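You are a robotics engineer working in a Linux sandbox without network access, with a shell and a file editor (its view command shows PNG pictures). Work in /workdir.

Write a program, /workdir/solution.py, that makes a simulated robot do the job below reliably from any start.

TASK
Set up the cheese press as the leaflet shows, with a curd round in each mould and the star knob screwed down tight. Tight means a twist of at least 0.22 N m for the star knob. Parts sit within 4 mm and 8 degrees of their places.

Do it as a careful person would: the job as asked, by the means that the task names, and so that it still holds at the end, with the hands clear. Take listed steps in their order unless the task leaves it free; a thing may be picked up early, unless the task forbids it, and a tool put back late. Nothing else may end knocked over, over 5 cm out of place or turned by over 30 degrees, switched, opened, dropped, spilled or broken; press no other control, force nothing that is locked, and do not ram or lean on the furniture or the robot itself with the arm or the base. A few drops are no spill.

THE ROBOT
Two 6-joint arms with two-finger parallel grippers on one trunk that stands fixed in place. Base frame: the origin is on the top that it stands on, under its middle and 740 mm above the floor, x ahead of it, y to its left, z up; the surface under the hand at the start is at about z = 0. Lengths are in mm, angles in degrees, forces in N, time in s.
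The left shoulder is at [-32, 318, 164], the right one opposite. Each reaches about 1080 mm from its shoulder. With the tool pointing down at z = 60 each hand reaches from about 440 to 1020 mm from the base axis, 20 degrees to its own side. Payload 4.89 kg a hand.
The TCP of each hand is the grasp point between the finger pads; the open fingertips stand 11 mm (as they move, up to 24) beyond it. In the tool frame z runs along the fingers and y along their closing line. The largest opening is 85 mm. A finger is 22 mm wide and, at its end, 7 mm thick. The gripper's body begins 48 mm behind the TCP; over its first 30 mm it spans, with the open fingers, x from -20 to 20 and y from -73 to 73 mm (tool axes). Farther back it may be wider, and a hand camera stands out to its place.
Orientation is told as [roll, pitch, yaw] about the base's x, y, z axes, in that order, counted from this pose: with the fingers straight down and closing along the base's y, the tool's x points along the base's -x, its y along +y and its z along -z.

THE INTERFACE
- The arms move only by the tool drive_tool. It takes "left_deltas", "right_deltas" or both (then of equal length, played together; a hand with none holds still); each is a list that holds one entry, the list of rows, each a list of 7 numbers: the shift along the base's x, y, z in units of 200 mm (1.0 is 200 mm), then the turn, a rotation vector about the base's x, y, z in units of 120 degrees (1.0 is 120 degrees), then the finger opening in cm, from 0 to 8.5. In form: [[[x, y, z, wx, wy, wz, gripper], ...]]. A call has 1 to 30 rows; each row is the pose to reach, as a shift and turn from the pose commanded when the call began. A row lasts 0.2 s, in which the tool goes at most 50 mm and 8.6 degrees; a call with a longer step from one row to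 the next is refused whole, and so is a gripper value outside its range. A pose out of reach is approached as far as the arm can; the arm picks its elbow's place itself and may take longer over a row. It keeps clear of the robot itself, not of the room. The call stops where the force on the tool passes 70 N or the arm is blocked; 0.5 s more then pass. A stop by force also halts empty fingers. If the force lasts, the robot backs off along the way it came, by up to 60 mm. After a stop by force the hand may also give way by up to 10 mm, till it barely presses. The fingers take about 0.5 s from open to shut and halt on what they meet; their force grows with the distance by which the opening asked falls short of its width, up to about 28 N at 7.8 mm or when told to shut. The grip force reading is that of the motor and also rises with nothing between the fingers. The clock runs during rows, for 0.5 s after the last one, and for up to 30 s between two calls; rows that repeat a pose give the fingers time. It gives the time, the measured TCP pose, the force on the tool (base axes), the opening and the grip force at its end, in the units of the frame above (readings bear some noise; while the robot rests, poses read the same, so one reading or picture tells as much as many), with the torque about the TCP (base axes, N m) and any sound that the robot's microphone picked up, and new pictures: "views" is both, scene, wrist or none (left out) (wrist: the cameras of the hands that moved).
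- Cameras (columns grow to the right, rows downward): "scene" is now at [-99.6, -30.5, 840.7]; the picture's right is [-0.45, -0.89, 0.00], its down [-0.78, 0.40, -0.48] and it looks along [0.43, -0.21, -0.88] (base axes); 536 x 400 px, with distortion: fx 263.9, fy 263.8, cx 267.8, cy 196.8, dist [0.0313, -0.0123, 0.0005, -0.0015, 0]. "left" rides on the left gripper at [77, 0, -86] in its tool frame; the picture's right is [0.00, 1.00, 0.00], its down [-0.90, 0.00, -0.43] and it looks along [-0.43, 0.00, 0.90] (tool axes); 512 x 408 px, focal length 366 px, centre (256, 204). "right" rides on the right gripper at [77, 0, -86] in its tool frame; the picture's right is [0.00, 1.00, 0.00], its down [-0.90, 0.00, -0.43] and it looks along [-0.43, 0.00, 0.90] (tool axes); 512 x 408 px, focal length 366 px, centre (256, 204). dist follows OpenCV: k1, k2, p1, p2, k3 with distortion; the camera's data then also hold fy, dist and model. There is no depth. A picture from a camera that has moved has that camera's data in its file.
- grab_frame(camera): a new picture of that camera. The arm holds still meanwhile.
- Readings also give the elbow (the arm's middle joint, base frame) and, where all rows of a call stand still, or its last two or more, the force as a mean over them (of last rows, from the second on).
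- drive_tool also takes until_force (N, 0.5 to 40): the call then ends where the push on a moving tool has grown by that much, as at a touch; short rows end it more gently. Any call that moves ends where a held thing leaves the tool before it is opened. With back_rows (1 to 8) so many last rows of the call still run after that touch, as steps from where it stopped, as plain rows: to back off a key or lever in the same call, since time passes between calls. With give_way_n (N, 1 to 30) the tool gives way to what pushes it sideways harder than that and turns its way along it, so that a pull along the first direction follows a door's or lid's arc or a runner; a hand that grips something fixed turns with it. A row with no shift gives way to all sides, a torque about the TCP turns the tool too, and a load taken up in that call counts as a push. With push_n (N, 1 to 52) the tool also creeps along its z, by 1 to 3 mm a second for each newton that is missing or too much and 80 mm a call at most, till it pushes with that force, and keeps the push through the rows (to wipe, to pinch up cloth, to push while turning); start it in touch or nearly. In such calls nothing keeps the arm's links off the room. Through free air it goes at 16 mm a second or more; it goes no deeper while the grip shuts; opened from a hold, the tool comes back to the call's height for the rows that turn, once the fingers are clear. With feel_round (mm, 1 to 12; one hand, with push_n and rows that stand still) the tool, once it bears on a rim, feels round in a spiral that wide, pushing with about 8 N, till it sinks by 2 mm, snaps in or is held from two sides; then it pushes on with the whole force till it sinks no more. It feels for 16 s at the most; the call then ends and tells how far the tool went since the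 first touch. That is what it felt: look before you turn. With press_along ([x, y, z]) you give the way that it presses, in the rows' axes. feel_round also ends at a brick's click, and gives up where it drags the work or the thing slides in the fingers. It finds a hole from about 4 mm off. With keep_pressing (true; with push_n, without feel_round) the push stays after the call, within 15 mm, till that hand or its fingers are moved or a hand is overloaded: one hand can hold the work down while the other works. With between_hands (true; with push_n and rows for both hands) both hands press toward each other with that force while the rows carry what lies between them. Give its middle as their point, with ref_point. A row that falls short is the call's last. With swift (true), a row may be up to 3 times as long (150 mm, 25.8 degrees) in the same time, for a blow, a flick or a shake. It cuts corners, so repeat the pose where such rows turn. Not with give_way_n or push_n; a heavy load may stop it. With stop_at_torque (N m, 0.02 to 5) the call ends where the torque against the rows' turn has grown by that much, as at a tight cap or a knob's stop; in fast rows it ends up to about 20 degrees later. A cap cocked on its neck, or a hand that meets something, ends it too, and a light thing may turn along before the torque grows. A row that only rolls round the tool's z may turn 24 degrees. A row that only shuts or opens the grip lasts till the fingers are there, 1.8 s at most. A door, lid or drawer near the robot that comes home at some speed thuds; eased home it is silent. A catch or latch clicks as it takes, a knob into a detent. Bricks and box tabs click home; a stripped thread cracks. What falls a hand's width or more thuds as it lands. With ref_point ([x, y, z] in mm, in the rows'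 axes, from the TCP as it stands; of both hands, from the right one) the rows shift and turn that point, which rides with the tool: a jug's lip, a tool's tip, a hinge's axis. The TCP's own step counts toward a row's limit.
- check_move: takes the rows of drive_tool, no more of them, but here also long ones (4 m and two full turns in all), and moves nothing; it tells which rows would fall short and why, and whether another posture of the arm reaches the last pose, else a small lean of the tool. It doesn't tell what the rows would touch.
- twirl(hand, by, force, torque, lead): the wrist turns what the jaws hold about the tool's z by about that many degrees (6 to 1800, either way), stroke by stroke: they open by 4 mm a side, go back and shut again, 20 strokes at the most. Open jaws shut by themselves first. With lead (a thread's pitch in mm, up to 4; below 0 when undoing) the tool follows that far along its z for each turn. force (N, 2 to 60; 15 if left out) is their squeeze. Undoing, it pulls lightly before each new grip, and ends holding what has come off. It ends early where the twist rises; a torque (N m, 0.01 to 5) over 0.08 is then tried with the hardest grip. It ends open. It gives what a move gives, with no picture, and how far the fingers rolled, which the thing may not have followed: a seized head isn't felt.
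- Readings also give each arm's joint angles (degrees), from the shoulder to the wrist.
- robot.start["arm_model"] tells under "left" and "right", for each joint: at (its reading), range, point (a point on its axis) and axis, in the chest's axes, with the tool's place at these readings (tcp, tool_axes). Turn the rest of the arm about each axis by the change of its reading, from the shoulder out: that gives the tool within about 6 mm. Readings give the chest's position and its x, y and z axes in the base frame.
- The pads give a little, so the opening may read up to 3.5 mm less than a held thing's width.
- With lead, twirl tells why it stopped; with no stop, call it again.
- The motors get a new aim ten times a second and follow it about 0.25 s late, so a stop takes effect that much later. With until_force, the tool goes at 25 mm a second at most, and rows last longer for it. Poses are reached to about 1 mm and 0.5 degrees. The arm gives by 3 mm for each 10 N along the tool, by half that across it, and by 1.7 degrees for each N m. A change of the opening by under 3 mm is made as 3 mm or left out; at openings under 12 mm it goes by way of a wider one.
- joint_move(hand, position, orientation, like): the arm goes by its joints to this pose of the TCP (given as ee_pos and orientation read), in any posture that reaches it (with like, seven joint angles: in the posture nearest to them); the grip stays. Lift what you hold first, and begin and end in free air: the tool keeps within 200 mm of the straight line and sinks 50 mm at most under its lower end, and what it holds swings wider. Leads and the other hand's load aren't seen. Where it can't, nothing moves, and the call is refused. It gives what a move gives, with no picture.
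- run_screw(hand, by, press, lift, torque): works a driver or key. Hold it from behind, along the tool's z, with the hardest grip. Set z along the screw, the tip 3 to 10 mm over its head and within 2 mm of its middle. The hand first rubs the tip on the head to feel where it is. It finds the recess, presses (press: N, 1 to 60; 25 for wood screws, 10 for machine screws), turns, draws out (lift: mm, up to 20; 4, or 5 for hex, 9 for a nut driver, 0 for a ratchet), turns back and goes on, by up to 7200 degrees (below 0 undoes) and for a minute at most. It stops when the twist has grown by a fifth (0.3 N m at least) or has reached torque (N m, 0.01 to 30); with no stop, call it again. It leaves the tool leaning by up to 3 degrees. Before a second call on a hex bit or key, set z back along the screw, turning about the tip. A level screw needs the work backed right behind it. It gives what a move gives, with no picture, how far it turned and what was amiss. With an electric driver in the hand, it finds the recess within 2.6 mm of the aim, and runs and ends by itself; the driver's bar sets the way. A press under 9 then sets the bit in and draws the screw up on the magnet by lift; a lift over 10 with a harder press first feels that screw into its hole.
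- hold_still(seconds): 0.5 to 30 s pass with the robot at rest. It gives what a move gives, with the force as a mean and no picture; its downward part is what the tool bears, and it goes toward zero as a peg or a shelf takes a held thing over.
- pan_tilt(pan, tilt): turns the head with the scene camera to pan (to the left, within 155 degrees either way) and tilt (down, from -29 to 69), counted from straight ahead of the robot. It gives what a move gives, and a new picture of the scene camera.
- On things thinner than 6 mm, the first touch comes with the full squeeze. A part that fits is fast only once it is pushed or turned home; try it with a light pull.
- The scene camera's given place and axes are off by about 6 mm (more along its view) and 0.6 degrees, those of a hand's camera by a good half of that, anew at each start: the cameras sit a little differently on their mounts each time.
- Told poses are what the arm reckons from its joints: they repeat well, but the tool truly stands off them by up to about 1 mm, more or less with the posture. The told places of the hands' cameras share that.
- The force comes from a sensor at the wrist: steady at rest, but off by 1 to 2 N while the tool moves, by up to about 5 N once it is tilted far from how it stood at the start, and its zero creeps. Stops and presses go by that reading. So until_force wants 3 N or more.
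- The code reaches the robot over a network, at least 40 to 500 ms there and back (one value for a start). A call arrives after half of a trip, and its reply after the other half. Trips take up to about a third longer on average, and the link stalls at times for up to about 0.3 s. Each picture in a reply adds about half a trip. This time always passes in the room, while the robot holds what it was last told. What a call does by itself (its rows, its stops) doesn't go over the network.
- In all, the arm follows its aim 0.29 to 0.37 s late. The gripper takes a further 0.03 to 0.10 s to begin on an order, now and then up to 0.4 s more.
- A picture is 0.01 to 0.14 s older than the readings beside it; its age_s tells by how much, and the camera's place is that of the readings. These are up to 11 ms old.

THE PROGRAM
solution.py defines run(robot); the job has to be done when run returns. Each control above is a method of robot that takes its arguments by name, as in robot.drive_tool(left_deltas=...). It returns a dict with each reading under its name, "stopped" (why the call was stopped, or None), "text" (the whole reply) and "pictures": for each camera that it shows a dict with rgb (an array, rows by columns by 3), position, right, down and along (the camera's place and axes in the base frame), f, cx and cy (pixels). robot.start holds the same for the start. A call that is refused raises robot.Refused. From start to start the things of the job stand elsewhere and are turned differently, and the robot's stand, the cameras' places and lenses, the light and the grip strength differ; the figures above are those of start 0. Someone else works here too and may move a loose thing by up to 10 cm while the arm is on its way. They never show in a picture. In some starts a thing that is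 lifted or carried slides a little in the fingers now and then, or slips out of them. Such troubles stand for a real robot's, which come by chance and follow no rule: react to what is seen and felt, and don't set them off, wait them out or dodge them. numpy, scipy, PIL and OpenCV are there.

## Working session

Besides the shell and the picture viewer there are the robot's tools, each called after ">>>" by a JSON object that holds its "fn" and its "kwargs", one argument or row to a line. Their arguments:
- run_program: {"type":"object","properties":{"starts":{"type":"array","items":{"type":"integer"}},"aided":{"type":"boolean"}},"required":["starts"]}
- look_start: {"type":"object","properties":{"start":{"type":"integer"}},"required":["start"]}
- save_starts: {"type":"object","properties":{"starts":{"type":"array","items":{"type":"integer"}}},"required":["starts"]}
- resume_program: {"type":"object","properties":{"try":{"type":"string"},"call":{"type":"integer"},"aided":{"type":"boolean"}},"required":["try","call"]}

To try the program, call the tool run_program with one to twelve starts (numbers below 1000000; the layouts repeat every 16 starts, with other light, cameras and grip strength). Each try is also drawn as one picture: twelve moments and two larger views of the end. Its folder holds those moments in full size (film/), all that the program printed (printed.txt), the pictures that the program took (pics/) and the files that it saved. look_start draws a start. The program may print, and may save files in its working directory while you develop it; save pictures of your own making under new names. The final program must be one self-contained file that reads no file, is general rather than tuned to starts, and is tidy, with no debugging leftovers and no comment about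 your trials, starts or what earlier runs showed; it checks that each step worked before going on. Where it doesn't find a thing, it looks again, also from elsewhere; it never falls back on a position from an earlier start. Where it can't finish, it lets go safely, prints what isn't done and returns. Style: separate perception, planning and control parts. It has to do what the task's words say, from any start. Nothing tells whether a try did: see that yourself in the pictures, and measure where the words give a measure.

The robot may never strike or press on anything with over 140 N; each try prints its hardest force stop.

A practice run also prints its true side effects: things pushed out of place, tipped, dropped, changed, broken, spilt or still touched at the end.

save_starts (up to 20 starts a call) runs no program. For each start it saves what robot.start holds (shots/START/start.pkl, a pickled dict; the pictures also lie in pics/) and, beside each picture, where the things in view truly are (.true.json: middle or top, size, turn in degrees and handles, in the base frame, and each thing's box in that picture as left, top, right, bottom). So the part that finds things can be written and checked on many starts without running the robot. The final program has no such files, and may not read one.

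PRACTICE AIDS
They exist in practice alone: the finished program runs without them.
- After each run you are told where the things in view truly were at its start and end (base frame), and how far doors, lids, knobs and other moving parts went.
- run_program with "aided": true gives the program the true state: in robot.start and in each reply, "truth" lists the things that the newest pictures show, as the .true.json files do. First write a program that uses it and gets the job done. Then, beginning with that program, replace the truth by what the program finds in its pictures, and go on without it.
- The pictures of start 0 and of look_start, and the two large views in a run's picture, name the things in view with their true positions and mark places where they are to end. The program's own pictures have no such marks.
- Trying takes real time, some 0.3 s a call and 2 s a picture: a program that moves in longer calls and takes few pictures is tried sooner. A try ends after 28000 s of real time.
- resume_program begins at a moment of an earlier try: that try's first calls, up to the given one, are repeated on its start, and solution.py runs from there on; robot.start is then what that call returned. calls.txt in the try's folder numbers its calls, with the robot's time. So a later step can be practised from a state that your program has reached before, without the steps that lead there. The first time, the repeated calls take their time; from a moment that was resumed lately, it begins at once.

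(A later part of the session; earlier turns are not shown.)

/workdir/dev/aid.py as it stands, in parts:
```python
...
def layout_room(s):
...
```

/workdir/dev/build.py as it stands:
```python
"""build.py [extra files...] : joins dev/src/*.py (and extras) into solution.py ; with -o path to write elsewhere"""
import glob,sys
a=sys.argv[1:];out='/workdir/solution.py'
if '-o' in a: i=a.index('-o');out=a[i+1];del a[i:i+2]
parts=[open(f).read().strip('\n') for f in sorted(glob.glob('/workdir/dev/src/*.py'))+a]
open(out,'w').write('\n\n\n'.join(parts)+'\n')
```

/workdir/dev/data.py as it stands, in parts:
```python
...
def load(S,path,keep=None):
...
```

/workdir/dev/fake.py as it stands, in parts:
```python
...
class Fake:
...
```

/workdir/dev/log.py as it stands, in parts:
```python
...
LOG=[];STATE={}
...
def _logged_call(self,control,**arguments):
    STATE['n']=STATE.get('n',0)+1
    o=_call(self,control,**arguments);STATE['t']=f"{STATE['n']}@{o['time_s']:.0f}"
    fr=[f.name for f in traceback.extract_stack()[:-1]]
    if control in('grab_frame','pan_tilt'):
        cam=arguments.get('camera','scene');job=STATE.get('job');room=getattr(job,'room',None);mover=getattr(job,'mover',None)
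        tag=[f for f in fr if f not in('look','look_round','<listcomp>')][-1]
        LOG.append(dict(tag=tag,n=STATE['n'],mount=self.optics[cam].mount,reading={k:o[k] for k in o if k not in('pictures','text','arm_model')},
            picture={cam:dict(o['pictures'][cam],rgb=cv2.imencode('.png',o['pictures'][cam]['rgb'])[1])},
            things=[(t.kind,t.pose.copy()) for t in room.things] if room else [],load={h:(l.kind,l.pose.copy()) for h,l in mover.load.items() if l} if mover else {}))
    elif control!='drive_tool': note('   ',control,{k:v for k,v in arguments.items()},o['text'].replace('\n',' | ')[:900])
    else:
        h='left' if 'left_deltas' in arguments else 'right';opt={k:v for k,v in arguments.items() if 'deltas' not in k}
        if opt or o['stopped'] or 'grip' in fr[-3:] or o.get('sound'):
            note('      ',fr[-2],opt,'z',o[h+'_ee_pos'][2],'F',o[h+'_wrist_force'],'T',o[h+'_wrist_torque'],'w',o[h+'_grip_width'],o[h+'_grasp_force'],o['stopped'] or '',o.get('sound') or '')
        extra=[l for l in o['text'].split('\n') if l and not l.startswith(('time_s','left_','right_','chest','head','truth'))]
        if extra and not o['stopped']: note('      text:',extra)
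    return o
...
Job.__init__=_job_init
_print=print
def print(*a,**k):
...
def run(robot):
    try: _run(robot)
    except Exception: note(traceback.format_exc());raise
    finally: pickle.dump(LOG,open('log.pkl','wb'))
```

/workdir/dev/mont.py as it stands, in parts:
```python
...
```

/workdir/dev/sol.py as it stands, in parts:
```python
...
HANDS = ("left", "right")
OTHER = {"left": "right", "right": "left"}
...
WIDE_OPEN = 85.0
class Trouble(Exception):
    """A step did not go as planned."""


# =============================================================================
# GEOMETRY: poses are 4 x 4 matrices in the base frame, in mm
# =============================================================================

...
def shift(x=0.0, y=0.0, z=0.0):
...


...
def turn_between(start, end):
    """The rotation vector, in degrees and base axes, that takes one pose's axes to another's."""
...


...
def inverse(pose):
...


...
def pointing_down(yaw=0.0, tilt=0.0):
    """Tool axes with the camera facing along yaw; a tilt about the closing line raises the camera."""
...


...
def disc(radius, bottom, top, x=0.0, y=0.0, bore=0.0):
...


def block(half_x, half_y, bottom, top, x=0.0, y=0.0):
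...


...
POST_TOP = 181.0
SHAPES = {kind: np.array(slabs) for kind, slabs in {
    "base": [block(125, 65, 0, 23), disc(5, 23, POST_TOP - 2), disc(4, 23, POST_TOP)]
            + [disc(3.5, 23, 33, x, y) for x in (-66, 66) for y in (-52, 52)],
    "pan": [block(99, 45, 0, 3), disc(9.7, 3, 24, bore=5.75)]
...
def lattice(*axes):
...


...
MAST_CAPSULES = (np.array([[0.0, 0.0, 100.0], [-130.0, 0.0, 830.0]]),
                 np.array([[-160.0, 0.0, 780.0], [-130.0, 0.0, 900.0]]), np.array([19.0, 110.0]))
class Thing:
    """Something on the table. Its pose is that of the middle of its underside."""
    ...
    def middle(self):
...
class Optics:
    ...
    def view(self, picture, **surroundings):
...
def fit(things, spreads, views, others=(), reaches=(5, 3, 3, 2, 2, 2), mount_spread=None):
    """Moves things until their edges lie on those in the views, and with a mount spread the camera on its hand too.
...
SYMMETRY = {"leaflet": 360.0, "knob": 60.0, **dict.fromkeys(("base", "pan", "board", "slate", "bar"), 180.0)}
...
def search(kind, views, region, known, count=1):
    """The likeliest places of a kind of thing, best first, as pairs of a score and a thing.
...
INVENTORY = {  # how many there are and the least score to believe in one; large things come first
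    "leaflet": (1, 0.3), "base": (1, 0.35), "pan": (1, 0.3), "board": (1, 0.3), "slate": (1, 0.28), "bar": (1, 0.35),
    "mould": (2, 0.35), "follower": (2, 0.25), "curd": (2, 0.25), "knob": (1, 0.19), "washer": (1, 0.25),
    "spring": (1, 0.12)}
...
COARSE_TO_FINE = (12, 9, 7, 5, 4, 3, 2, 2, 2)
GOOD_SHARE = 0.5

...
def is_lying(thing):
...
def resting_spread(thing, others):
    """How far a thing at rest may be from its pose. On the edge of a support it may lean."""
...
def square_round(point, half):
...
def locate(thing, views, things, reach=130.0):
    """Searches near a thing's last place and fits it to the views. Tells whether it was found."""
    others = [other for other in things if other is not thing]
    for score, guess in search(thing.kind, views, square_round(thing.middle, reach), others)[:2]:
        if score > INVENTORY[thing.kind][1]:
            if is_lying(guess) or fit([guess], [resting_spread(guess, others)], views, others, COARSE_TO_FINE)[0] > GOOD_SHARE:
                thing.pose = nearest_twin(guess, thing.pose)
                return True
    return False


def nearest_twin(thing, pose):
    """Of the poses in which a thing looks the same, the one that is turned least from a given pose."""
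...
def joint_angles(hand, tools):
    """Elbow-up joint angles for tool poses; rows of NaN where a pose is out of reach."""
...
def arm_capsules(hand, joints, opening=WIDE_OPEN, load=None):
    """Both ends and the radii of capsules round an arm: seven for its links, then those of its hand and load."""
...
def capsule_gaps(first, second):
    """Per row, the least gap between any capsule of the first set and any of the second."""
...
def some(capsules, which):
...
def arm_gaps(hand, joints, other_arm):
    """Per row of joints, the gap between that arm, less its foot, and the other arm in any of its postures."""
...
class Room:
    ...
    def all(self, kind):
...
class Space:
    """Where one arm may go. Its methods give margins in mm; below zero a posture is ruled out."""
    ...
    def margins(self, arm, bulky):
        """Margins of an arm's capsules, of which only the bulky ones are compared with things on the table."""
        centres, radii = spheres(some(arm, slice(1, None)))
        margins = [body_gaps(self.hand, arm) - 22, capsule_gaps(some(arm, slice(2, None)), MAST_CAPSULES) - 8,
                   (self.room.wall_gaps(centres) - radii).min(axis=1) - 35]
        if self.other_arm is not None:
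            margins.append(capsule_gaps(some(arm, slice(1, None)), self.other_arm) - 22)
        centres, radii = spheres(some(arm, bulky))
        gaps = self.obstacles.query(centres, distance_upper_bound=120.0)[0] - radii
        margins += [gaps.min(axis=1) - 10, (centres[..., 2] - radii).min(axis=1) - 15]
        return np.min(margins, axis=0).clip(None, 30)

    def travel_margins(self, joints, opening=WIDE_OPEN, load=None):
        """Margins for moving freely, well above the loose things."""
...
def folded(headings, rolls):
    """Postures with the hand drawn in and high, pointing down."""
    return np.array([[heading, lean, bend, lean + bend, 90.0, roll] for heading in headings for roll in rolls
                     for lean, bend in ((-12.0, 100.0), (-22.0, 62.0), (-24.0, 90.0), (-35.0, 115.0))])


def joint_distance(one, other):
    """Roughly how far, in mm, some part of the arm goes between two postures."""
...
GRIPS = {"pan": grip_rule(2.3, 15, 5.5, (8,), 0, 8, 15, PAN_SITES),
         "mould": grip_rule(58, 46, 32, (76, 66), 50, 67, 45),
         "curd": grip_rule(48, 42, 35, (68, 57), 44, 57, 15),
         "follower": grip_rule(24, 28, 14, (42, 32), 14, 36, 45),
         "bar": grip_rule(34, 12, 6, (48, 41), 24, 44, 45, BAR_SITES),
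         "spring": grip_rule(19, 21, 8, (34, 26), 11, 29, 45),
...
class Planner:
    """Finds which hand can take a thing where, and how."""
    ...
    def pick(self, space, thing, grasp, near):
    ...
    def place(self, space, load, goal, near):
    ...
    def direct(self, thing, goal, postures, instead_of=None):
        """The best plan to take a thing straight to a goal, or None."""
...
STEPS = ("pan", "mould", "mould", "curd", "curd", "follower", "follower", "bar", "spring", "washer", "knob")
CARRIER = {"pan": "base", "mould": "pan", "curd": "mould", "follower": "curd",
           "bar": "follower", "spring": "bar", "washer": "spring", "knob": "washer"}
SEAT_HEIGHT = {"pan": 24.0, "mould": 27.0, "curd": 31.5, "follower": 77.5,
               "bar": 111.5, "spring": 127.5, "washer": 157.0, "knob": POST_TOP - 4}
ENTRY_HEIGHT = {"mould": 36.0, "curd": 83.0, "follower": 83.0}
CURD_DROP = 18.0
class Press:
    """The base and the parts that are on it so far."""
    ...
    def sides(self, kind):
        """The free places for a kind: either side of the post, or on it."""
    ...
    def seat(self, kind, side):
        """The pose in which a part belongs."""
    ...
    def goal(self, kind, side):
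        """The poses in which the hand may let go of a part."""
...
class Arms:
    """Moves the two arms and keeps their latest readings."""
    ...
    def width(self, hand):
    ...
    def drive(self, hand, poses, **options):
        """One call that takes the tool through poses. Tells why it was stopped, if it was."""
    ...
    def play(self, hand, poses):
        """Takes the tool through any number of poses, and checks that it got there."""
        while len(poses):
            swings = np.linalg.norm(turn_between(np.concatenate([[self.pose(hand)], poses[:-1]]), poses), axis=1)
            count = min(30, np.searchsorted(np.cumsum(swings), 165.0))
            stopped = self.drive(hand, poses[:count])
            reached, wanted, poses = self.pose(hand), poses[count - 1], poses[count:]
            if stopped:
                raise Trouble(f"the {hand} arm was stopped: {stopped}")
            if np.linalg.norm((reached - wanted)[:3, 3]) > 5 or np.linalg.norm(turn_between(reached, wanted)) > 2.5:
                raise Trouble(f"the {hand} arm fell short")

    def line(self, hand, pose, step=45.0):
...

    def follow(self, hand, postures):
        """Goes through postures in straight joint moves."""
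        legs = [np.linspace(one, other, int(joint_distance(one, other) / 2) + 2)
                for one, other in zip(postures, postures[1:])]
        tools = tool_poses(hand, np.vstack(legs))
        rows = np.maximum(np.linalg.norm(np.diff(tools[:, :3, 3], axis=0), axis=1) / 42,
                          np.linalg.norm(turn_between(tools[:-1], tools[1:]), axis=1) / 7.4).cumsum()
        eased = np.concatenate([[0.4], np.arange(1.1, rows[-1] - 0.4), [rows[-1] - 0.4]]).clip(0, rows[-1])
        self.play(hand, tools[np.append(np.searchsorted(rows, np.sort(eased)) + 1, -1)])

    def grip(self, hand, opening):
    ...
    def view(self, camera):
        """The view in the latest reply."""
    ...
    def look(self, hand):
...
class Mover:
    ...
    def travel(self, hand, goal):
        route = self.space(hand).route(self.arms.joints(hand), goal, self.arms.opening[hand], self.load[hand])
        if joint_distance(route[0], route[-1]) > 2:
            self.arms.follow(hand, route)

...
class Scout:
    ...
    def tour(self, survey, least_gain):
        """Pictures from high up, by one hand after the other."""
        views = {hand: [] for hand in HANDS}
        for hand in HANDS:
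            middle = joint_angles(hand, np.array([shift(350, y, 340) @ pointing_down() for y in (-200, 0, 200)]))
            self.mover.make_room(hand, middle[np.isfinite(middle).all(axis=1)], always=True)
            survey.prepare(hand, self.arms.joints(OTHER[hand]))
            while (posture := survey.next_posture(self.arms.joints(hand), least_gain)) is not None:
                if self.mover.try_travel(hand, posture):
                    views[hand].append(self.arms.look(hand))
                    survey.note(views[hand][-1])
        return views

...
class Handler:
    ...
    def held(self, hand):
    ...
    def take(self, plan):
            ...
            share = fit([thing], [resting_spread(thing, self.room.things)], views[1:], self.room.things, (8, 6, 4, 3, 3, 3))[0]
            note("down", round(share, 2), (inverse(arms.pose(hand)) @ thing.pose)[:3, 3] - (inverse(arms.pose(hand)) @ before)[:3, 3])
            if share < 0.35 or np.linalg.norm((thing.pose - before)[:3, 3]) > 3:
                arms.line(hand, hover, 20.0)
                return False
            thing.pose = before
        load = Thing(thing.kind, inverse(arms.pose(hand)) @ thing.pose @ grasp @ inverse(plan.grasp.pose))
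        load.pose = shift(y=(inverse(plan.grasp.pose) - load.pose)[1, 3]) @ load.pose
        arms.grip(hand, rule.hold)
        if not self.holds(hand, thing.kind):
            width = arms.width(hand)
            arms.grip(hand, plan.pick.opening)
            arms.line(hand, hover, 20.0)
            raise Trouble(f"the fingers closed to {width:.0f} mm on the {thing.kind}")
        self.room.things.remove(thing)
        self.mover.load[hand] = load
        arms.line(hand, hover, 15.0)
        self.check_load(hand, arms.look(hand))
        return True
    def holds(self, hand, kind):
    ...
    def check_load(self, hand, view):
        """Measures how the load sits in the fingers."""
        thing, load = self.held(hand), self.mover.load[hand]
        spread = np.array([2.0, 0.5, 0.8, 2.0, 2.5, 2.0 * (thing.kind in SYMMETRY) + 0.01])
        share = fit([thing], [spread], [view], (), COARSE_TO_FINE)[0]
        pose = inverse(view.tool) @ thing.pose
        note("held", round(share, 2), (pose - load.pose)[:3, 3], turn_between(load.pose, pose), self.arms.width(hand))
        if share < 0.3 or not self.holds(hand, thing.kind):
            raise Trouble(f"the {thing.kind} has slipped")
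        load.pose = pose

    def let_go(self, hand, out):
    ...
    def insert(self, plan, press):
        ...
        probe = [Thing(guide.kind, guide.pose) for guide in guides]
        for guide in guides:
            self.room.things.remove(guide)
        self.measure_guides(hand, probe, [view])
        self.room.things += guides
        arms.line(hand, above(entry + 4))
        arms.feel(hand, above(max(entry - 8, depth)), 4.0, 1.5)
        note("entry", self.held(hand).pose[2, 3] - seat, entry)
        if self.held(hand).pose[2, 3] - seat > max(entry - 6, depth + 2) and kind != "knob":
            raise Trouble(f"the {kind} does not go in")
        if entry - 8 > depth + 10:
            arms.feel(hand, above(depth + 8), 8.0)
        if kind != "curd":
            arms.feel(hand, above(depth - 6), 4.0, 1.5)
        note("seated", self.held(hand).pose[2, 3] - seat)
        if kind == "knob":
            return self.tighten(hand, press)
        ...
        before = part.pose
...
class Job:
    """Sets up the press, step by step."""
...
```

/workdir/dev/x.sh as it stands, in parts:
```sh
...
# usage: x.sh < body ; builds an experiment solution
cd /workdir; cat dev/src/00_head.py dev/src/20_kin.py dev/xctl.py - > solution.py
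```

View /workdir/view/a.png

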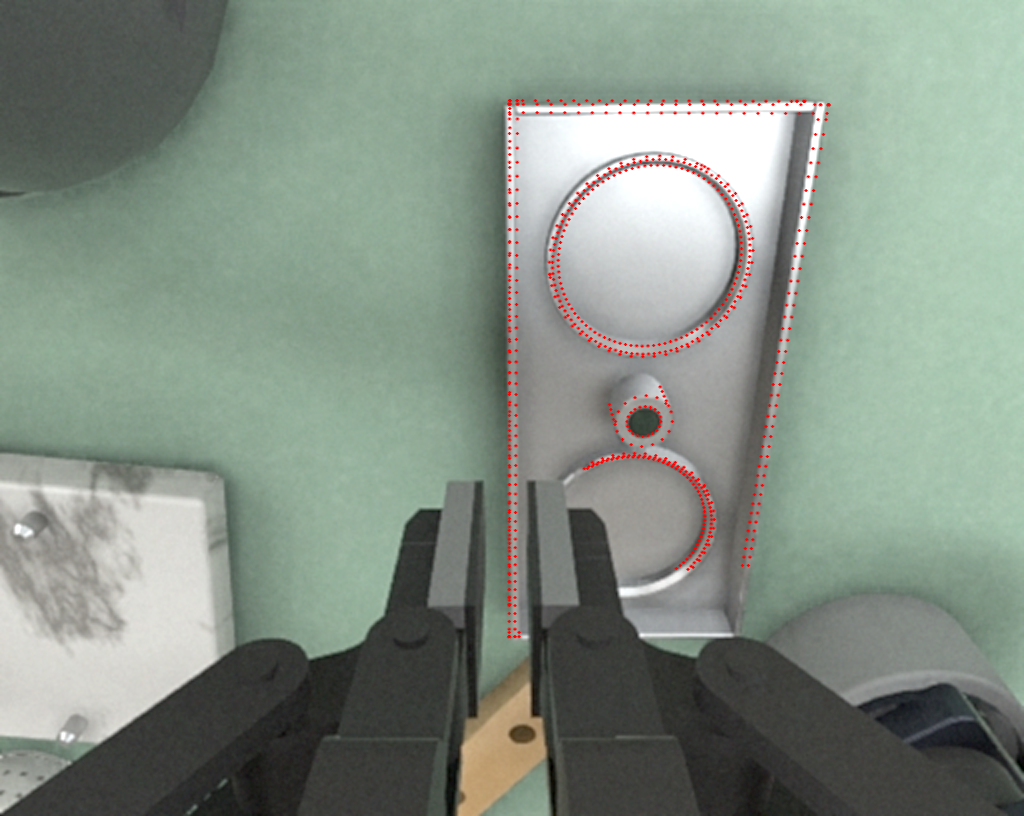

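```bash
cd /workdir; sed -n 14,20p runs/012_start2/calls.txt | cut -c1-300; grep -n "^1[5-9]@" runs/012_start2/notes.txt | cut -c1-700; head -3 runs/012_start2/notes.txt | cut -c1-600; cat dev/t9.py; cat dev/t8.py
```

```text
14 30.1 s grab_frame
15 34.2 s drive_tool
16 34.3 s grab_frame
17 47.5 s drive_tool
18 49.5 s drive_tool
19 49.6 s grab_frame
20 65.0 s drive_tool
9:15@34       text: ["left joints allow a turn about the tool's z of: [50.0, -290.0]"]
10:17@48       text: ["left hand out of reach, approached as far as the arm can: row 30 (row 30: the arm would meet the robot's body; short by 8.0 mm and 1.0 degrees)", "left joints allow a turn about the tool's z of: [120.0, -220.0]"]
11:17@48 PRINT A viewpoint was left out: the left arm fell short.
12:18@50       text: ["left joints allow a turn about the tool's z of: [150.0, -190.0]"]
13:19@50 PRINT A viewpoint was left out: there is no free way for the left arm.
1@1       text: ["left joints allow a turn about the tool's z of: [210.0, -130.0]"]
2@2       text: ["right joints allow a turn about the tool's z of: [240.0, -100.0]"]
5@14       text: ["right joints allow a turn about the tool's z of: [240.0, -100.0]"]
import sol as S,numpy as np,sys,time
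for k in dir(S): globals()[k]=getattr(S,k)
exec(open('aid_truth.py').read());exec(open('aid.py').read())
def bare(room):
    st=np.arange(-1290.,1291,30);c=S.lattice(st,st);c=c[room.within_edges(c).min(1)>20]
    return c[np.min([np.linalg.norm(c-FOOT[h][:2],axis=1) for h in HANDS],0)>130]
def desc(p): return f"{p.hand[0].upper()}{p.grasp.tilt or ''}"+(f"c{p.grasp.cost:.0f}" if p.thing.kind in('pan','bar') else '')+f"[{p.pick.gap:.0f}{'s' if p.pick.opening!=GRIPS[p.thing.kind].approaches[0] else ''};{p.place.gap:.0f};{p.merit:.0f}]"
def sim(room):
    room.bare_cells=bare(room);press=Press(room.all('base')[0]);pl=Planner(room);out=[]
    post={h:folded([40 if h=='left' else 0],[0])[0] for h in HANDS}
    for kind in STEPS:
        loose=[t for t in room.all(kind) if t not in press.parts.values()];d=kind[:3]+':'
        if not loose: out.append(d+'absent');press.parts[kind,press.sides(kind)[0]]=Thing(kind,press.seat(kind,press.sides(kind)[0]));continue
        for _ in range(3):
            P=[p for t in loose for side in press.sides(kind) for p in [pl.direct(t,press.goal(kind,side),post)] if p]
            if P:
                p=max(P,key=lambda p:p.merit);d+=desc(p);t,side=p.thing,p.goal.side;break
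            side=press.sides(kind)[0];t=loose[0]
            p=pl.staged(t,press.goal(kind,side),post)
            if not p: d+='FAIL';break
            d+=desc(p)+'>';t.pose=p.place.end@inverse(p.grasp.pose)
        t.pose=press.seat(kind,side);press.parts[kind,side]=t;out.append(d)
    return out
if __name__=='__main__' or True:
  for s in map(int,sys.argv[1:]):
    t0=time.time();out=sim(layout_room(s));print(s,f'{time.time()-t0:.0f}s',' '.join(out),flush=True)
import sol as S,data,numpy as np,cv2
from mont import mont
ims=[]
for s in (14,13,12,3,6):
    V=data.load(S,data.surveys()[s]);T=data.merge([v.truth for v in V])
    known=[data.true_thing(S,t) for t in T if t['name'] in data.KIND and t['name']!='press spring']
    c=np.array([t['centre'] for t in T if t['name']=='press spring'],float)
    W=[v for v in V if v.cam!='scene' and v.shows(c,10)[0]][:2]
    for v in W:
        e=S.evidence(v,'spring',2.5,known)
        ims+=[v.raw[...,::-1],(e[...,2]*170).clip(0,255).astype(np.uint8)]
mont(ims,4,'../view/a.png',0.8)
```

```bash
cd /workdir/dev/src; python3 - <<'E'
import re
def sub(f,a,b,n=1):
    s=open(f).read();assert s.count(a)>=1,(f,a);open(f,'w').write(s.replace(a,b) if n==0 else s.replace(a,b,n))
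sub('00_head.py','''    """A step did not go as planned."""
''','''    """A step did not go as planned."""


class FellShort(Trouble):
    """An arm did not get to where it was sent."""
''')
sub('05_shapes.py','''[block(125, 65, 0, 23), disc(5, 23, POST_TOP - 2), disc(4, 23, POST_TOP)]
            + [disc(3.5, 23, 33, x, y)''','''[block(125, 65, 0, 24), disc(5, 24, POST_TOP - 2), disc(4, 24, POST_TOP)]
            + [disc(3.5, 24, 34, x, y)''')
sub('16_stock.py','''    """Searches near a thing's last place and fits it to the views. Tells whether it was found."""
    others = [other for other in things if other is not thing]
    for score, guess in search(thing.kind, views, square_round(thing.middle, reach), others)[:2]:
        if score > INVENTORY[thing.kind][1]:
            if is_lying(guess) or fit([guess], [resting_spread(guess, others)], views, others, COARSE_TO_FINE)[0] > GOOD_SHARE:
                thing.pose = nearest_twin(guess, thing.pose)
                return True
    return False
''','''    """Fits a thing to the views, at its last place or else at likely ones near it. Tells whether it was found."""
    others = [other for other in things if other is not thing]

    def fitted(guess):
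        return fit([guess], [resting_spread(guess, others)], views, others, COARSE_TO_FINE)[0], guess

    results = [fitted(Thing(thing.kind, thing.pose))]
    if results[0][0] < SURE_SHARE:
        results += [fitted(guess) for score, guess in search(thing.kind, views, square_round(thing.middle, reach), others)[:3]
                    if score > INVENTORY[thing.kind][1]]
    share, best = max(results, key=lambda result: result[0])
    note("locate", thing.kind, [round(result[0], 2) for result in results])
    if share > GOOD_SHARE:
        thing.pose = nearest_twin(best, thing.pose)
    return share > GOOD_SHARE
''')
sub('16_stock.py','GOOD_SHARE = 0.5','GOOD_SHARE, SURE_SHARE = 0.45, 0.7')
sub('32_press.py','''CARRIER = {"pan": "base", "mould": "pan", "curd": "mould", "follower": "curd",
           "bar": "follower", "spring": "bar", "washer": "spring", "knob": "washer"}
SEAT_HEIGHT = {"pan": 24.0, "mould": 27.0, "curd": 31.5, "follower": 77.5,
               "bar": 111.5, "spring": 127.5, "washer": 157.0, "knob": POST_TOP - 4}
ENTRY_HEIGHT = {"mould": 36.0, "curd": 83.0, "follower": 83.0}''','''SEAT_HEIGHT = {"pan": 25.0, "mould": 28.5, "curd": 33.0, "follower": 79.0,
               "bar": 113.0, "spring": 129.0, "washer": 158.5, "knob": POST_TOP - 4}
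ENTRY_HEIGHT = {"mould": 37.0, "curd": 84.5, "follower": 84.5}''')
sub('40_control.py','raise Trouble(f"the {hand} arm fell short")','raise FellShort(f"the {hand} arm fell short")')
sub('40_control.py','''    def follow(self''','''    def feel_round(self, hand, radius, force=8.0):
        """Feels in a spiral for the hole that the load bears beside, and pushes it down into it."""
        self.drive(hand, self.pose(hand)[None], feel_round=radius, push_n=force, press_along=[0, 0, -1])

    def follow(self''')
sub('25_room.py','capsule_gaps(some(arm, slice(2, None)), MAST_CAPSULES) - 8','capsule_gaps(some(arm, slice(2, None)), MAST_CAPSULES) - 14')
open('45_moves.py','w').write('''def densely(postures, step=80.0):
    """Postures all along the straight joint moves through some postures."""
    return np.vstack([np.linspace(one, other, int(joint_distance(one, other) / step) + 2)
                      for one, other in zip(postures, postures[1:])])


def busy_postures(hand):
    """Postures all over the middle of the table, where both arms work."""
    joints = joint_angles(hand, np.array([shift(x, y, 200) @ pointing_down(yaw)
                                          for x, y, yaw in lattice([200, 400, 600], [-300, 0, 300], [-60, 60])]))
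    return joints[np.isfinite(joints).all(axis=1)]


class Mover:
    """Takes the arms about the room, and each one out of the other's way."""

    def __init__(self, arms, room):
        self.arms, self.room = arms, room
        self.load = dict.fromkeys(HANDS)

    def space(self, hand, without=()):
        return Space(self.room, hand, without, self.arms.joints(OTHER[hand]))

    def route(self, space, goal):
        return space.route(self.arms.joints(space.hand), goal, self.arms.opening[space.hand], self.load[space.hand])

    def go(self, hand, goal):
        """Takes an arm to a posture, round the other arm as that stands."""
        for attempts_left in (2, 1, 0):
            if joint_distance(self.arms.joints(hand), goal) < 2:
                return
            try:
                return self.arms.follow(hand, self.route(self.mover_space(hand), goal))
            except FellShort:
                note("fell short", hand, self.arms.joints(hand), goal)
                if not attempts_left:
                    raise

    def travel(self, hand, goal):
        """Takes an arm to a posture, with the other arm folded away first if it is in the way."""
        self.make_room(hand, densely(self.route(Space(self.room, hand), goal)))
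        self.go(hand, goal)

    def make_room(self, hand, postures):
        """Folds the other arm away if it stands too near to postures of this one."""
        other, wanted = OTHER[hand], arm_capsules(hand, postures, WIDE_OPEN, self.load[hand])
        now = self.arms.joints(other)
        gap = arm_gaps(other, now[None], wanted)[0]
        if gap > 50:
            return
        rests = folded(np.arange(-160.0, 161.0, 16.0), [np.clip(now[5], -120, 120)])
        rests = rests[self.space(other).travel_margins(rests, self.arms.opening[other], self.load[other]) > 5]
        gaps = arm_gaps(other, rests, wanted)
        merits = 10 * gaps.clip(None, 60) + arm_gaps(other, rests, arm_capsules(hand, busy_postures(hand))).clip(None, 120)
        order = np.argsort(joint_distance(rests, now) / 40 - merits)
        for rest in rests[order][gaps[order] > gap + 10][:3]:
            try:
                note("rest", other, rest)
                return self.go(other, rest)
            except Trouble as trouble:
                print(f"A rest was left out: {trouble}.")

    def try_travel(self, hand, goal):
        try:
            self.travel(hand, goal)
        except Trouble as trouble:
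            print(f"A viewpoint was left out: {trouble}.")
            return False
        return True
'''.replace('self.mover_space','self.space'))
sub('50_scout.py','''            middle = joint_angles(hand, np.array([shift(350, y, 340) @ pointing_down() for y in (-200, 0, 200)]))
            self.mover.make_room(hand, middle[np.isfinite(middle).all(axis=1)], always=True)
''','''            self.mover.make_room(hand, busy_postures(hand))
''')
sub('55_handle.py','''        thing, load = self.held(hand), self.mover.load[hand]
        spread = np.array([2.0, 0.5, 0.8, 2.0, 2.5, 2.0 * (thing.kind in SYMMETRY) + 0.01])
        share = fit([thing], [spread], [view], (), COARSE_TO_FINE)[0]
        pose = inverse(view.tool) @ thing.pose
        note("held", round(share, 2), (pose - load.pose)[:3, 3], turn_between(load.pose, pose), self.arms.width(hand))
        if share < 0.3 or not self.holds(hand, thing.kind):
            raise Trouble(f"the {thing.kind} has slipped")
        load.pose = pose
''','''        load, results = self.mover.load[hand], []
        spread = np.array([2.0, 2.0, 2.0, 2.5, 2.5, 2.0 * (load.kind in SYMMETRY) + 0.01])
        for freedom, reaches in ((0.04, (3, 2, 2)), (1.0, COARSE_TO_FINE)):
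            thing = self.held(hand)
            share = fit([thing], [freedom * spread], [view], (), reaches)[0]
            results.append((share, inverse(view.tool) @ thing.pose))
        (kept, _), (share, pose) = results
        note("held", round(kept, 2), round(share, 2), (pose - load.pose)[:3, 3], turn_between(load.pose, pose), self.arms.width(hand))
        if max(kept, share) < 0.25 or not self.holds(hand, load.kind):
            raise Trouble(f"the {load.kind} has slipped")
        if share > kept + 0.15:
            load.pose = pose
''')
sub('55_handle.py','''        if self.held(hand).pose[2, 3] - seat > max(entry - 6, depth + 2) and kind != "knob":
            raise Trouble(f"the {kind} does not go in")
''','''        if self.held(hand).pose[2, 3] - seat > max(entry - 6, depth + 2) and kind not in ("knob", "curd"):
            arms.look(hand)
            arms.feel_round(hand, 4.0)
            note("felt", self.held(hand).pose[:3, 3] - press.seat(kind, side)[:3, 3])
            if self.held(hand).pose[2, 3] - seat > max(entry - 4, depth + 2):
                raise Trouble(f"the {kind} does not go in")
            load.pose = inverse(arms.pose(hand)) @ shift(*(press.seat(kind, side) - self.held(hand).pose)[:2, 3]) @ self.held(hand).pose
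''')
sub('55_handle.py','''        if entry - 8 > depth + 10:
''','''        if self.held(hand).pose[2, 3] - seat > depth + 10:
''')
sub('55_handle.py','''        arms.grip(hand, rule.hold)
''','''        arms.grip(hand, rule.hold)
        arms.look(hand)
''')
E
cd ..; python3 - <<'E'
s=open('log.py').read()
s=s.replace("('time_s','left_','right_','chest','head','truth'))]","('time_s','left_','right_','chest','head','truth')) and 'joints allow' not in l]")
s=s.replace("if extra and not o['stopped']: note('      text:',extra)","if extra and (not o['stopped'] or 'feel_round' in opt): note('      text:',extra)")
s=s.replace("_print=print","""_step=Job.step
def _job_step(self,kind,*a,**k):
    r=self.room;p=self.press
    STATE.setdefault('snaps',{})[STATE['n']]=dict(edges=r.edges,things=[(t.kind,t.pose.copy()) for t in r.things],clutter=r.clutter,bare=r.bare_cells,height=r.travel_height,
        parts={k:r.things.index(t) for k,t in p.parts.items()},opening=dict(self.arms.opening),
        optics={c:(o.camera_in_tool,vars(o.lens),o.mount,list(o.tables)) for c,o in self.arms.optics.items()})
    note('STEP',kind)
    return _step(self,kind,*a,**k)
Job.step=_job_step
_print=print""")
s=s.replace("finally: pickle.dump(LOG,open('log.pkl','wb'))","finally: pickle.dump(LOG,open('log.pkl','wb'));pickle.dump(STATE.get('snaps'),open('snaps.pkl','wb'))")
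open('log.py','w').write(s)
E
python3 build.py log.py; python3 build.py -o sol.py; cat > t10.py <<'E'
import sol as S,numpy as np,sys,time
from fake import Fake
np.set_printoptions(precision=0,suppress=True,linewidth=200)
S.note=lambda *a:print('   ',*a)
for k in dir(S): globals()[k]=getattr(S,k)
exec(open('aid_truth.py').read());exec(open('aid.py').read())
note=S.note
for s in map(int,sys.argv[1:]):
    r=Fake(S,s);arms=Arms(r);room=layout_room(s);m=Mover(arms,room);t0=time.time()
    for h in HANDS:
        p=arms.pose(h);p[2,3]=max(p[2,3],340);arms.line(h,p)
    press=Press(room.all('base')[0]);pl=Planner(room);print('layout',s)
    for kind in STEPS:
        loose=[t for t in room.all(kind) if t not in press.parts.values()];post={h:arms.joints(h) for h in HANDS}
        P=[p for t in loose for side in press.sides(kind) for p in [pl.direct(t,press.goal(kind,side),post)] if p]
        if not P: print('  skip',kind);break
        p=max(P,key=lambda p:p.merit);h=p.hand
        try:
            m.make_room(h,np.vstack([p.pick.joints,p.place.joints]));arms.opening[h]=p.pick.opening;m.travel(h,p.pick.joints[-1])
            room.things.remove(p.thing);m.load[h]=Thing(kind,inverse(p.grasp.pose));arms.opening[h]=GRIPS[kind].hold
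            m.travel(h,p.place.joints[-1]);m.load[h]=None
        except Trouble as e: print('  TROUBLE',kind,e);m.load[h]=None
        p.thing.pose=press.seat(kind,p.goal.side);press.parts[kind,p.goal.side]=p.thing;room.things.append(p.thing)
    print('  robot time',round(r.t),'cpu',round(time.time()-t0))
E
export OMP_NUM_THREADS=1 OPENBLAS_NUM_THREADS=1; (python3 t10.py 8 13 > /tmp/a.txt 2>&1 &) ; python3 t10.py 2 10; sleep 5; cat /tmp/a.txt
```

```text
layout 2
    rest right [112. -12. 100.  88.  90. -73.]
A rest was left out: there is no free way for the right arm.
    rest right [112. -24.  90.  66.  90. -73.]
    rest left [112. -22.  62.  40.  90. -28.]
  robot time 89 cpu 25
layout 10
    rest left [112. -12. 100.  88.  90.  37.]
A rest was left out: there is no free way for the left arm.
    rest left [128. -12. 100.  88.  90.  37.]
A rest was left out: there is no free way for the left arm.
    rest left [ 80. -22.  62.  40.  90.  37.]
    rest right [112. -12. 100.  88.  90. -69.]
    rest right [128. -12. 100.  88.  90. -69.]
    rest left [112. -12. 100.  88.  90.  -3.]
A rest was left out: there is no free way for the left arm.
    rest left [128. -12. 100.  88.  90.  -3.]
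    rest right [112. -12. 100.  88.  90. -29.]
  robot time 92 cpu 44
layout 8
    rest left [112. -12. 100.  88.  90.  12.]
    rest right [112. -12. 100.  88.  90. 102.]
A rest was left out: there is no free way for the right arm.
    rest right [128. -12. 100.  88.  90. 102.]
A rest was left out: there is no free way for the right arm.
    rest right [ 80. -24.  90.  66.  90. 102.]
    rest right [128. -12. 100.  88.  90. 102.]
  robot time 80 cpu 35
layout 13
    rest right [ 96. -24.  90.  66.  90. -29.]
    rest right [144. -24.  90.  66.  90. -29.]
    rest left [112. -12. 100.  88.  90. -28.]
    rest right [ 96. -35. 115.  80.  90.  58.]
    rest right [128. -24.  90.  66.  90.  58.]
  TROUBLE washer there is no free way for the left arm
  TROUBLE knob there is no free way for the left arm
  robot time 82 cpu 29
```

```bash
cd /workdir/dev/src; cat > ../ed.py <<'E'
def sub(f,a,b,n=1):
    f='/workdir/dev/src/'+f if '/' not in f else f
    s=open(f).read();assert s.count(a)>=1,(f,a);open(f,'w').write(s.replace(a,b) if n==0 else s.replace(a,b,n))
E
cd ..; python3 - <<'E'
from ed import sub
sub('25_room.py','((-12.0, 100.0), (-22.0, 62.0), (-24.0, 90.0), (-35.0, 115.0))','((0.0, 90.0), (-12.0, 100.0), (-22.0, 62.0), (-24.0, 90.0), (-35.0, 115.0), (-5.0, 40.0))')
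sub('45_moves.py','lattice([200, 400, 600], [-300, 0, 300], [-60, 60])','lattice([300, 600], [-200, 0, 200], [-60, 60])')
sub('45_moves.py','''        order = np.argsort(joint_distance(rests, now) / 40 - merits)
''','''        order = np.argsort(joint_distance(rests, now) / 40 + 3 * (rests[:, 0] - 10).clip(0) - merits)
''')
sub('45_moves.py','note("rest", other, rest)','note("rest", other, rest, round(gap))')
E
python3 build.py -o sol.py; export OMP_NUM_THREADS=1 OPENBLAS_NUM_THREADS=1; (python3 t10.py 8 13 1 5 > /tmp/a.txt 2>&1 &) ; python3 t10.py 2 10 11 15; sleep 5; cat /tmp/a.txt
```

```text
layout 2
    rest right [-144.   -5.   40.   35.   90.  -73.] -61
    rest left [  0.  -5.  40.  35.  90. -28.] -84
  robot time 85 cpu 6
layout 10
    rest left [ 80. -22.  62.  40.  90.  37.] -46
    rest right [ 16.  -5.  40.  35.  90. -69.] -82
    rest right [-160.   -5.   40.   35.   90.  -69.] -22
  robot time 86 cpu 10
layout 11
    rest left [-160.  -22.   62.   40.   90.   18.] -19
    rest right [ 32. -22.  62.  40.  90.  96.] -69
    rest right [-96. -22.  62.  40.  90.  96.] -89
    rest right [128. -22.  62.  40.  90.  96.] -4
    rest left [ 0. -5. 40. 35. 90. 86.] -84
  robot time 116 cpu 11
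layout 15
    rest right [-112.   -5.   40.   35.   90.  -46.] 19
    rest right [-160.  -22.   62.   40.   90.  -46.] 42
    rest left [ 0. -5. 40. 35. 90. 44.] -66
  robot time 81 cpu 8
```

```bash
sleep 10; cat /tmp/a.txt
```

```text
(no output)
```

```bash
sleep 20; cat /tmp/a.txt; ps aux | grep t10 | head -3
```

```text
layout 8
    rest left [16. -5. 40. 35. 90. 12.] 46
    rest left [-160.   -5.   40.   35.   90.   12.] 43
A rest was left out: there is no free way for the left arm.
    rest left [-160.  -22.   62.   40.   90.   12.] 43
A rest was left out: there is no free way for the left arm.
    rest left [-160.  -24.   90.   66.   90.   12.] 43
A rest was left out: there is no free way for the left arm.
    rest left [-160.   -5.   40.   35.   90.   12.] 32
    rest right [ 16.  -5.  40.  35.  90. -51.] -84
  robot time 98 cpu 39
layout 13
    rest right [-112.   -5.   40.   35.   90.  -29.] -61
    rest right [-128.   -5.   40.   35.   90.  -29.] 49
    rest left [  0.  -5.  40.  35.  90. -28.] -84
    rest right [16. -5. 40. 35. 90. 58.] -62
  robot time 88 cpu 7
layout 1
    rest right [-112.  -12.  100.   88.   90.  -94.] 14
    rest right [-128.   -5.   40.   35.   90.  -94.] 21
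    rest left [ 0. -5. 40. 35. 90. 62.] -84
    rest right [ 0. -5. 40. 35. 90. 43.] -84
    rest left [ 0. -5. 40. 35. 90. 78.] -84
  robot time 93 cpu 10
layout 5
    rest right [  0.  -5.  40.  35.  90. -23.] 50
    rest left [  0.  -5.  40.  35.  90. -25.] -7
    rest right [  32.   -5.   40.   35.   90. -120.] -65
    rest right [  16.   -5.   40.   35.   90. -120.] 27
    rest left [   0.   -5.   40.   35.   90. -120.] -62
    rest right [-112.   -5.   40.   35.   90. -119.] -73
  robot time 104 cpu 13
agent     3593  0.0  0.0   4320  2688 ?        S    00:49   0:00 grep t10
```

```bash
cd /workdir/dev; python3 - <<'E'
from ed import sub
sub('45_moves.py','if gap > 50:','if gap > 32:')
sub('45_moves.py','10 * gaps.clip(None, 60)','25 * gaps.clip(None, 36) + 3 * gaps.clip(None, 70)')
E
python3 build.py log.py
```

```text
(no output)
```

>>> {"fn": "run_program", "kwargs": {
  "starts": [8,2,13,5,11,4]
}}

```text
start 8: the program ran to its end; ended at 394 s after 150 calls; force stops 0; side effects: cp curd1 is still touched; picture: runs/013_start8/film.png
truly, at the start (base frame, mm): drip pan middle [248.0, 253.0, 12.0], turned 4.0 degrees; cheese mould middle [238.0, 366.0, 28.0], turned 82.0 degrees; curd round middle [125.0, -177.0, 29.0], turned -91.0 degrees; wooden follower middle [102.0, 14.0, 26.0], turned -83.0 degrees; cheese mould middle [467.0, 245.0, 28.0], turned -91.0 degrees; curd round middle [105.0, 95.0, 23.0], turned 159.0 degrees; wooden follower middle [260.0, -179.0, 26.0], turned -89.0 degrees; press bar middle [436.0, 36.0, 8.0], turned -145.0 degrees; press spring middle [357.0, -85.0, 15.0], turned 29.0 degrees; thrust washer middle [525.0, -255.0, 5.0], turned 8.0 degrees; star knob middle [268.0, -306.0, 11.0],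 turned -139.0 degrees; leaflet middle [672.0, 103.0, 133.0], turned -78.0 degrees; mortar middle [769.0, -545.0, 45.0], turned -20.0 degrees; drying board middle [354.0, -220.0, 14.0], turned -90.0 degrees
truly, at the end (base frame, mm): drip pan middle [233.0, 51.0, 37.0], turned -90.0 degrees; cheese mould middle [234.0, 103.0, 57.0], turned 97.0 degrees; curd round middle [125.0, -177.0, 29.0], turned -91.0 degrees; wooden follower middle [102.0, 14.0, 26.0], turned -83.0 degrees; cheese mould middle [233.0, 0.0, 57.0], turned -163.0 degrees; curd round middle [231.0, 106.0, 226.0], turned 174.0 degrees; wooden follower middle [260.0, -179.0, 26.0], turned -89.0 degrees; press bar middle [436.0, 36.0, 8.0], turned -145.0 degrees; press spring middle [357.0, -85.0, 15.0], turned 29.0 degrees; thrust washer middle [525.0, -255.0, 5.0], turned 8.0 degrees; press base middle [234.0, 50.0, 91.0], turned -90.0 degrees; cheese slate middle [147.0, -193.0, 3.0], turned -100.0 degrees; drying board middle [354.0, -220.0, 14.0], turned -90.0 degrees
Not done: the right arm was stopped: stopped in row 1 (right hand): the held thing left the tool; the commanded pose is now the measured one.

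start 2: the program ran to its end; ended at 397 s after 169 calls; force stops 0; side effects: none; picture: runs/013_start2/film.png
truly, at the start (base frame, mm): drip pan middle [-3.0, -179.0, 12.0], turned 52.0 degrees; cheese mould middle [348.0, -186.0, 28.0], turned 25.0 degrees; curd round middle [558.0, -535.0, 23.0], turned 84.0 degrees; wooden follower middle [478.0, -243.0, 26.0], turned -68.0 degrees; cheese mould middle [384.0, -47.0, 28.0], turned 151.0 degrees; curd round middle [222.0, -542.0, 23.0], turned 122.0 degrees; wooden follower middle [658.0, -325.0, 26.0], turned -148.0 degrees; press bar middle [178.0, -69.0, 8.0], turned -167.0 degrees; press spring middle [432.0, -396.0, 15.0], turned -169.0 degrees; thrust washer middle [440.0, -540.0, 11.0], turned -142.0 degrees; star knob middle [381.0, -449.0, 17.0], turned 2.0 degrees; leaflet middle [592.0, 103.0, 133.0], turned -32.0 degrees; cheese slate middle [411.0, -490.0, 3.0], turned -45.0 degrees; press base middle [271.0, -294.0, 91.0], turned -45.0 degrees
truly, at the end (base frame, mm): drip pan middle [272.0, -294.0, 37.0], turned -45.0 degrees; cheese mould middle [309.0, -331.0, 57.0], turned 40.0 degrees; curd round middle [310.0, -330.0, 56.0], turned 161.0 degrees; wooden follower middle [478.0, -243.0, 26.0], turned -68.0 degrees; cheese mould middle [235.0, -258.0, 57.0], turned 151.0 degrees; curd round middle [222.0, -542.0, 23.0], turned 122.0 degrees; wooden follower middle [658.0, -325.0, 26.0], turned -148.0 degrees; press bar middle [178.0, -69.0, 8.0], turned -167.0 degrees; thrust washer middle [440.0, -540.0, 11.0], turned -142.0 degrees; star knob middle [381.0, -449.0, 17.0], turned 2.0 degrees; cheese slate middle [411.0, -490.0, 3.0], turned -45.0 degrees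; press base middle [271.0, -294.0, 91.0], turned -45.0 degrees; drying board middle [547.0, -400.0, 14.0], turned -45.0 degrees
A rest was left out: there is no free way for the right arm.
A viewpoint was left out: there is no free way for the left arm.
Not done: the fingers closed to 43 mm on the curd.

start 13: the program ran to its end; ended at 500 s after 172 calls; force stops 0; side effects: none; picture: runs/013_start13/film.png
truly, at the start (base frame, mm): drip pan middle [5.0, -223.0, 12.0], turned 60.0 degrees; cheese mould middle [322.0, -92.0, 28.0], turned 39.0 degrees; curd round middle [382.0, -501.0, 29.0], turned -137.0 degrees; wooden follower middle [452.0, -227.0, 26.0], turned -55.0 degrees; cheese mould middle [165.0, -21.0, 28.0], turned -100.0 degrees; curd round middle [417.0, -565.0, 27.0], turned -10.0 degrees; wooden follower middle [597.0, -266.0, 26.0], turned 31.0 degrees; press bar middle [415.0, -133.0, 8.0], turned -114.0 degrees; press spring middle [535.0, -548.0, 15.0], turned -156.0 degrees; star knob middle [460.0, -346.0, 19.0], turned 63.0 degrees; leaflet middle [666.0, -4.0, 133.0], turned -58.0 degrees; cheese slate middle [413.0, -488.0, 3.0], turned -46.0 degrees; drying board middle [540.0, -385.0, 14.0], turned -38.0 degrees; press base middle [271.0, -294.0, 91.0], turned -45.0 degrees
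truly, at the end (base frame, mm): drip pan middle [271.0, -293.0, 37.0], turned 136.0 degrees; cheese mould middle [307.0, -330.0, 57.0], turned 54.0 degrees; curd round middle [309.0, -330.0, 56.0], turned -34.0 degrees; wooden follower middle [452.0, -227.0, 26.0], turned -55.0 degrees; cheese mould middle [233.0, -257.0, 57.0], turned -83.0 degrees; curd round middle [414.0, -564.0, 27.0], turned -11.0 degrees; wooden follower middle [597.0, -266.0, 26.0], turned 31.0 degrees; press bar middle [415.0, -133.0, 8.0], turned -114.0 degrees; press spring middle [535.0, -548.0, 15.0], turned -156.0 degrees; thrust washer middle [195.0, -455.0, 5.0], turned 157.0 degrees; star knob middle [460.0, -346.0, 19.0], turned 63.0 degrees; cheese slate middle [413.0, -488.0, 3.0], turned -46.0 degrees; drying board middle [540.0, -385.0, 14.0], turned -38.0 degrees; press base middle [271.0, -294.0, 91.0], turned -45.0 degrees
A rest was left out: there is no free way for the right arm.
A rest was left out: there is no free way for the right arm.
A rest was left out: there is no free way for the right arm.
A viewpoint was left out: there is no free way for the left arm.
A viewpoint was left out: there is no free way for the left arm.
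A rest was left out: there is no free way for the right arm.
A rest was left out: there is no free way for the right arm.
A rest was left out: there is no free way for the right arm.
Not done: the fingers closed to 42 mm on the curd.

start 5: the program ran to its end; ended at 252 s after 82 calls; force stops 0; side effects: none; picture: runs/013_start5/film.png
truly, at the start (base frame, mm): drip pan middle [115.0, 160.0, 12.0], turned -124.0 degrees; cheese mould middle [-94.0, -59.0, 28.0], turned 120.0 degrees; curd round middle [441.0, -474.0, 23.0], turned 105.0 degrees; wooden follower middle [610.0, -339.0, 26.0], turned -63.0 degrees; cheese mould middle [286.0, 9.0, 28.0], turned 53.0 degrees; wooden follower middle [594.0, -190.0, 26.0], turned 176.0 degrees; press bar middle [38.0, -184.0, 8.0], turned -47.0 degrees; press spring middle [316.0, -94.0, 15.0], turned 80.0 degrees; thrust washer middle [407.0, -132.0, 13.0], turned 156.0 degrees; star knob middle [383.0, -284.0, 11.0], turned -162.0 degrees; drying board middle [449.0, -207.0, 14.0], turned -42.0 degrees; leaflet middle [567.0, 206.0, 133.0], turned -56.0 degrees; cheese slate middle [340.0, -349.0, 3.0], turned -45.0 degrees; press base middle [201.0, -153.0, 91.0], turned -45.0 degrees
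truly, at the end (base frame, mm): drip pan middle [205.0, 127.0, 12.0], turned -125.0 degrees; cheese mould middle [-94.0, -59.0, 28.0], turned 120.0 degrees; curd round middle [441.0, -474.0, 23.0], turned 105.0 degrees; wooden follower middle [610.0, -339.0, 26.0], turned -63.0 degrees; cheese mould middle [286.0, 9.0, 28.0], turned 53.0 degrees; wooden follower middle [594.0, -190.0, 26.0], turned 176.0 degrees; press bar middle [38.0, -184.0, 8.0], turned -47.0 degrees; press spring middle [316.0, -94.0, 15.0], turned 80.0 degrees; thrust washer middle [407.0, -132.0, 13.0], turned 156.0 degrees; star knob middle [383.0, -284.0, 11.0], turned -162.0 degrees; press base middle [201.0, -153.0, 91.0], turned -45.0 degrees; leaflet middle [567.0, 206.0, 133.0], turned -56.0 degrees
A viewpoint was left out: there is no free way for the left arm.
A viewpoint was left out: there is no free way for the left arm.
A viewpoint was left out: there is no free way for the left arm.
A viewpoint was left out: there is no free way for the left arm.
A viewpoint was left out: there is no free way for the left arm.
A viewpoint was left out: there is no free way for the left arm.
Not done: the hand stopped 14 mm before the pan.

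start 11: the program ran to its end; ended at 805 s after 323 calls; force stops 0; side effects: none; picture: runs/013_start11/film.png
truly, at the start (base frame, mm): drip pan middle [60.0, 251.0, 12.0], turned 169.0 degrees; cheese mould middle [276.0, 191.0, 28.0], turned -52.0 degrees; wooden follower middle [292.0, -432.0, 26.0], turned 59.0 degrees; cheese mould middle [422.0, 233.0, 28.0], turned 58.0 degrees; curd round middle [-31.0, -301.0, 23.0], turned -179.0 degrees; wooden follower middle [229.0, -255.0, 26.0], turned -90.0 degrees; press bar middle [372.0, -62.0, 8.0], turned 68.0 degrees; press spring middle [284.0, -97.0, 15.0], turned 84.0 degrees; thrust washer middle [221.0, -167.0, 5.0], turned 95.0 degrees; star knob middle [7.0, -105.0, 11.0], turned 59.0 degrees; leaflet middle [680.0, -50.0, 133.0], turned -73.0 degrees; mortar middle [719.0, -595.0, 45.0], turned -20.0 degrees; drying board middle [304.0, -270.0, 14.0], turned -90.0 degrees
truly, at the end (base frame, mm): drip pan middle [184.0, 0.0, 37.0], turned -90.0 degrees; cheese mould middle [184.0, 52.0, 57.0], turned -37.0 degrees; curd round middle [183.0, -51.0, 55.0], turned 115.0 degrees; wooden follower middle [185.0, 51.0, 104.0], turned 74.0 degrees; cheese mould middle [184.0, -51.0, 57.0], turned 89.0 degrees; curd round middle [183.0, 50.0, 55.0], turned -29.0 degrees; wooden follower middle [184.0, -51.0, 104.0], turned -90.0 degrees; press bar middle [184.0, 1.0, 120.0], turned 89.0 degrees; press spring middle [183.0, 0.0, 143.0], turned 114.0 degrees; thrust washer middle [184.0, -1.0, 163.0], turned 37.0 degrees; star knob middle [184.0, 0.0, 178.0], turned 157.0 degrees; press base middle [184.0, 0.0, 91.0], turned -90.0 degrees; cheese slate middle [144.0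, -237.0, 3.0], turned -90.0 degrees; drying board middle [304.0, -270.0, 14.0], turned -90.0 degrees

start 4: the program ran to its end; ended at 229 s after 77 calls; force stops 0; side effects: none; picture: runs/013_start4/film.png
truly, at the start (base frame, mm): drip pan middle [2.0, -222.0, 12.0], turned -95.0 degrees; cheese mould middle [197.0, -98.0, 28.0], turned -13.0 degrees; curd round middle [415.0, -482.0, 23.0], turned 100.0 degrees; cheese mould middle [225.0, 15.0, 28.0], turned 166.0 degrees; curd round middle [273.0, -589.0, 29.0], turned 14.0 degrees; wooden follower middle [606.0, -307.0, 26.0], turned 175.0 degrees; press bar middle [378.0, -244.0, 8.0], turned -39.0 degrees; press spring middle [424.0, -160.0, 15.0], turned -94.0 degrees; thrust washer middle [458.0, -399.0, 5.0], turned 71.0 degrees; star knob middle [513.0, -333.0, 19.0], turned 140.0 degrees; leaflet middle [609.0, 33.0, 133.0], turned -60.0 degrees; cheese slate middle [277.0, -535.0, 3.0], turned -54.0 degrees; press base middle [272.0, -294.0, 91.0], turned -45.0 degrees; drying board middle [568.0, -399.0, 14.0], turned -45.0 degrees
truly, at the end (base frame, mm): drip pan middle [2.0, -222.0, 12.0], turned -95.0 degrees; cheese mould middle [197.0, -98.0, 28.0], turned -13.0 degrees; curd round middle [415.0, -482.0, 23.0], turned 100.0 degrees; cheese mould middle [225.0, 15.0, 28.0], turned 166.0 degrees; curd round middle [273.0, -589.0, 29.0], turned 14.0 degrees; wooden follower middle [606.0, -307.0, 26.0], turned 175.0 degrees; press bar middle [378.0, -244.0, 8.0], turned -39.0 degrees; press spring middle [424.0, -160.0, 15.0], turned -94.0 degrees; thrust washer middle [458.0, -399.0, 5.0], turned 71.0 degrees; star knob middle [513.0, -333.0, 19.0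], turned 140.0 degrees
A rest was left out: there is no free way for the right arm.
A rest was left out: the right arm fell short.
A rest was left out: the right arm fell short.
A rest was left out: the right arm fell short.
A viewpoint was left out: there is no free way for the left arm.
A viewpoint was left out: there is no free way for the left arm.
A viewpoint was left out: there is no free way for the left arm.
A viewpoint was left out: there is no free way for the left arm.
A viewpoint was left out: there is no free way for the left arm.
A viewpoint was left out: there is no free way for the left arm.
Not done: there is no free way for the left arm.
```

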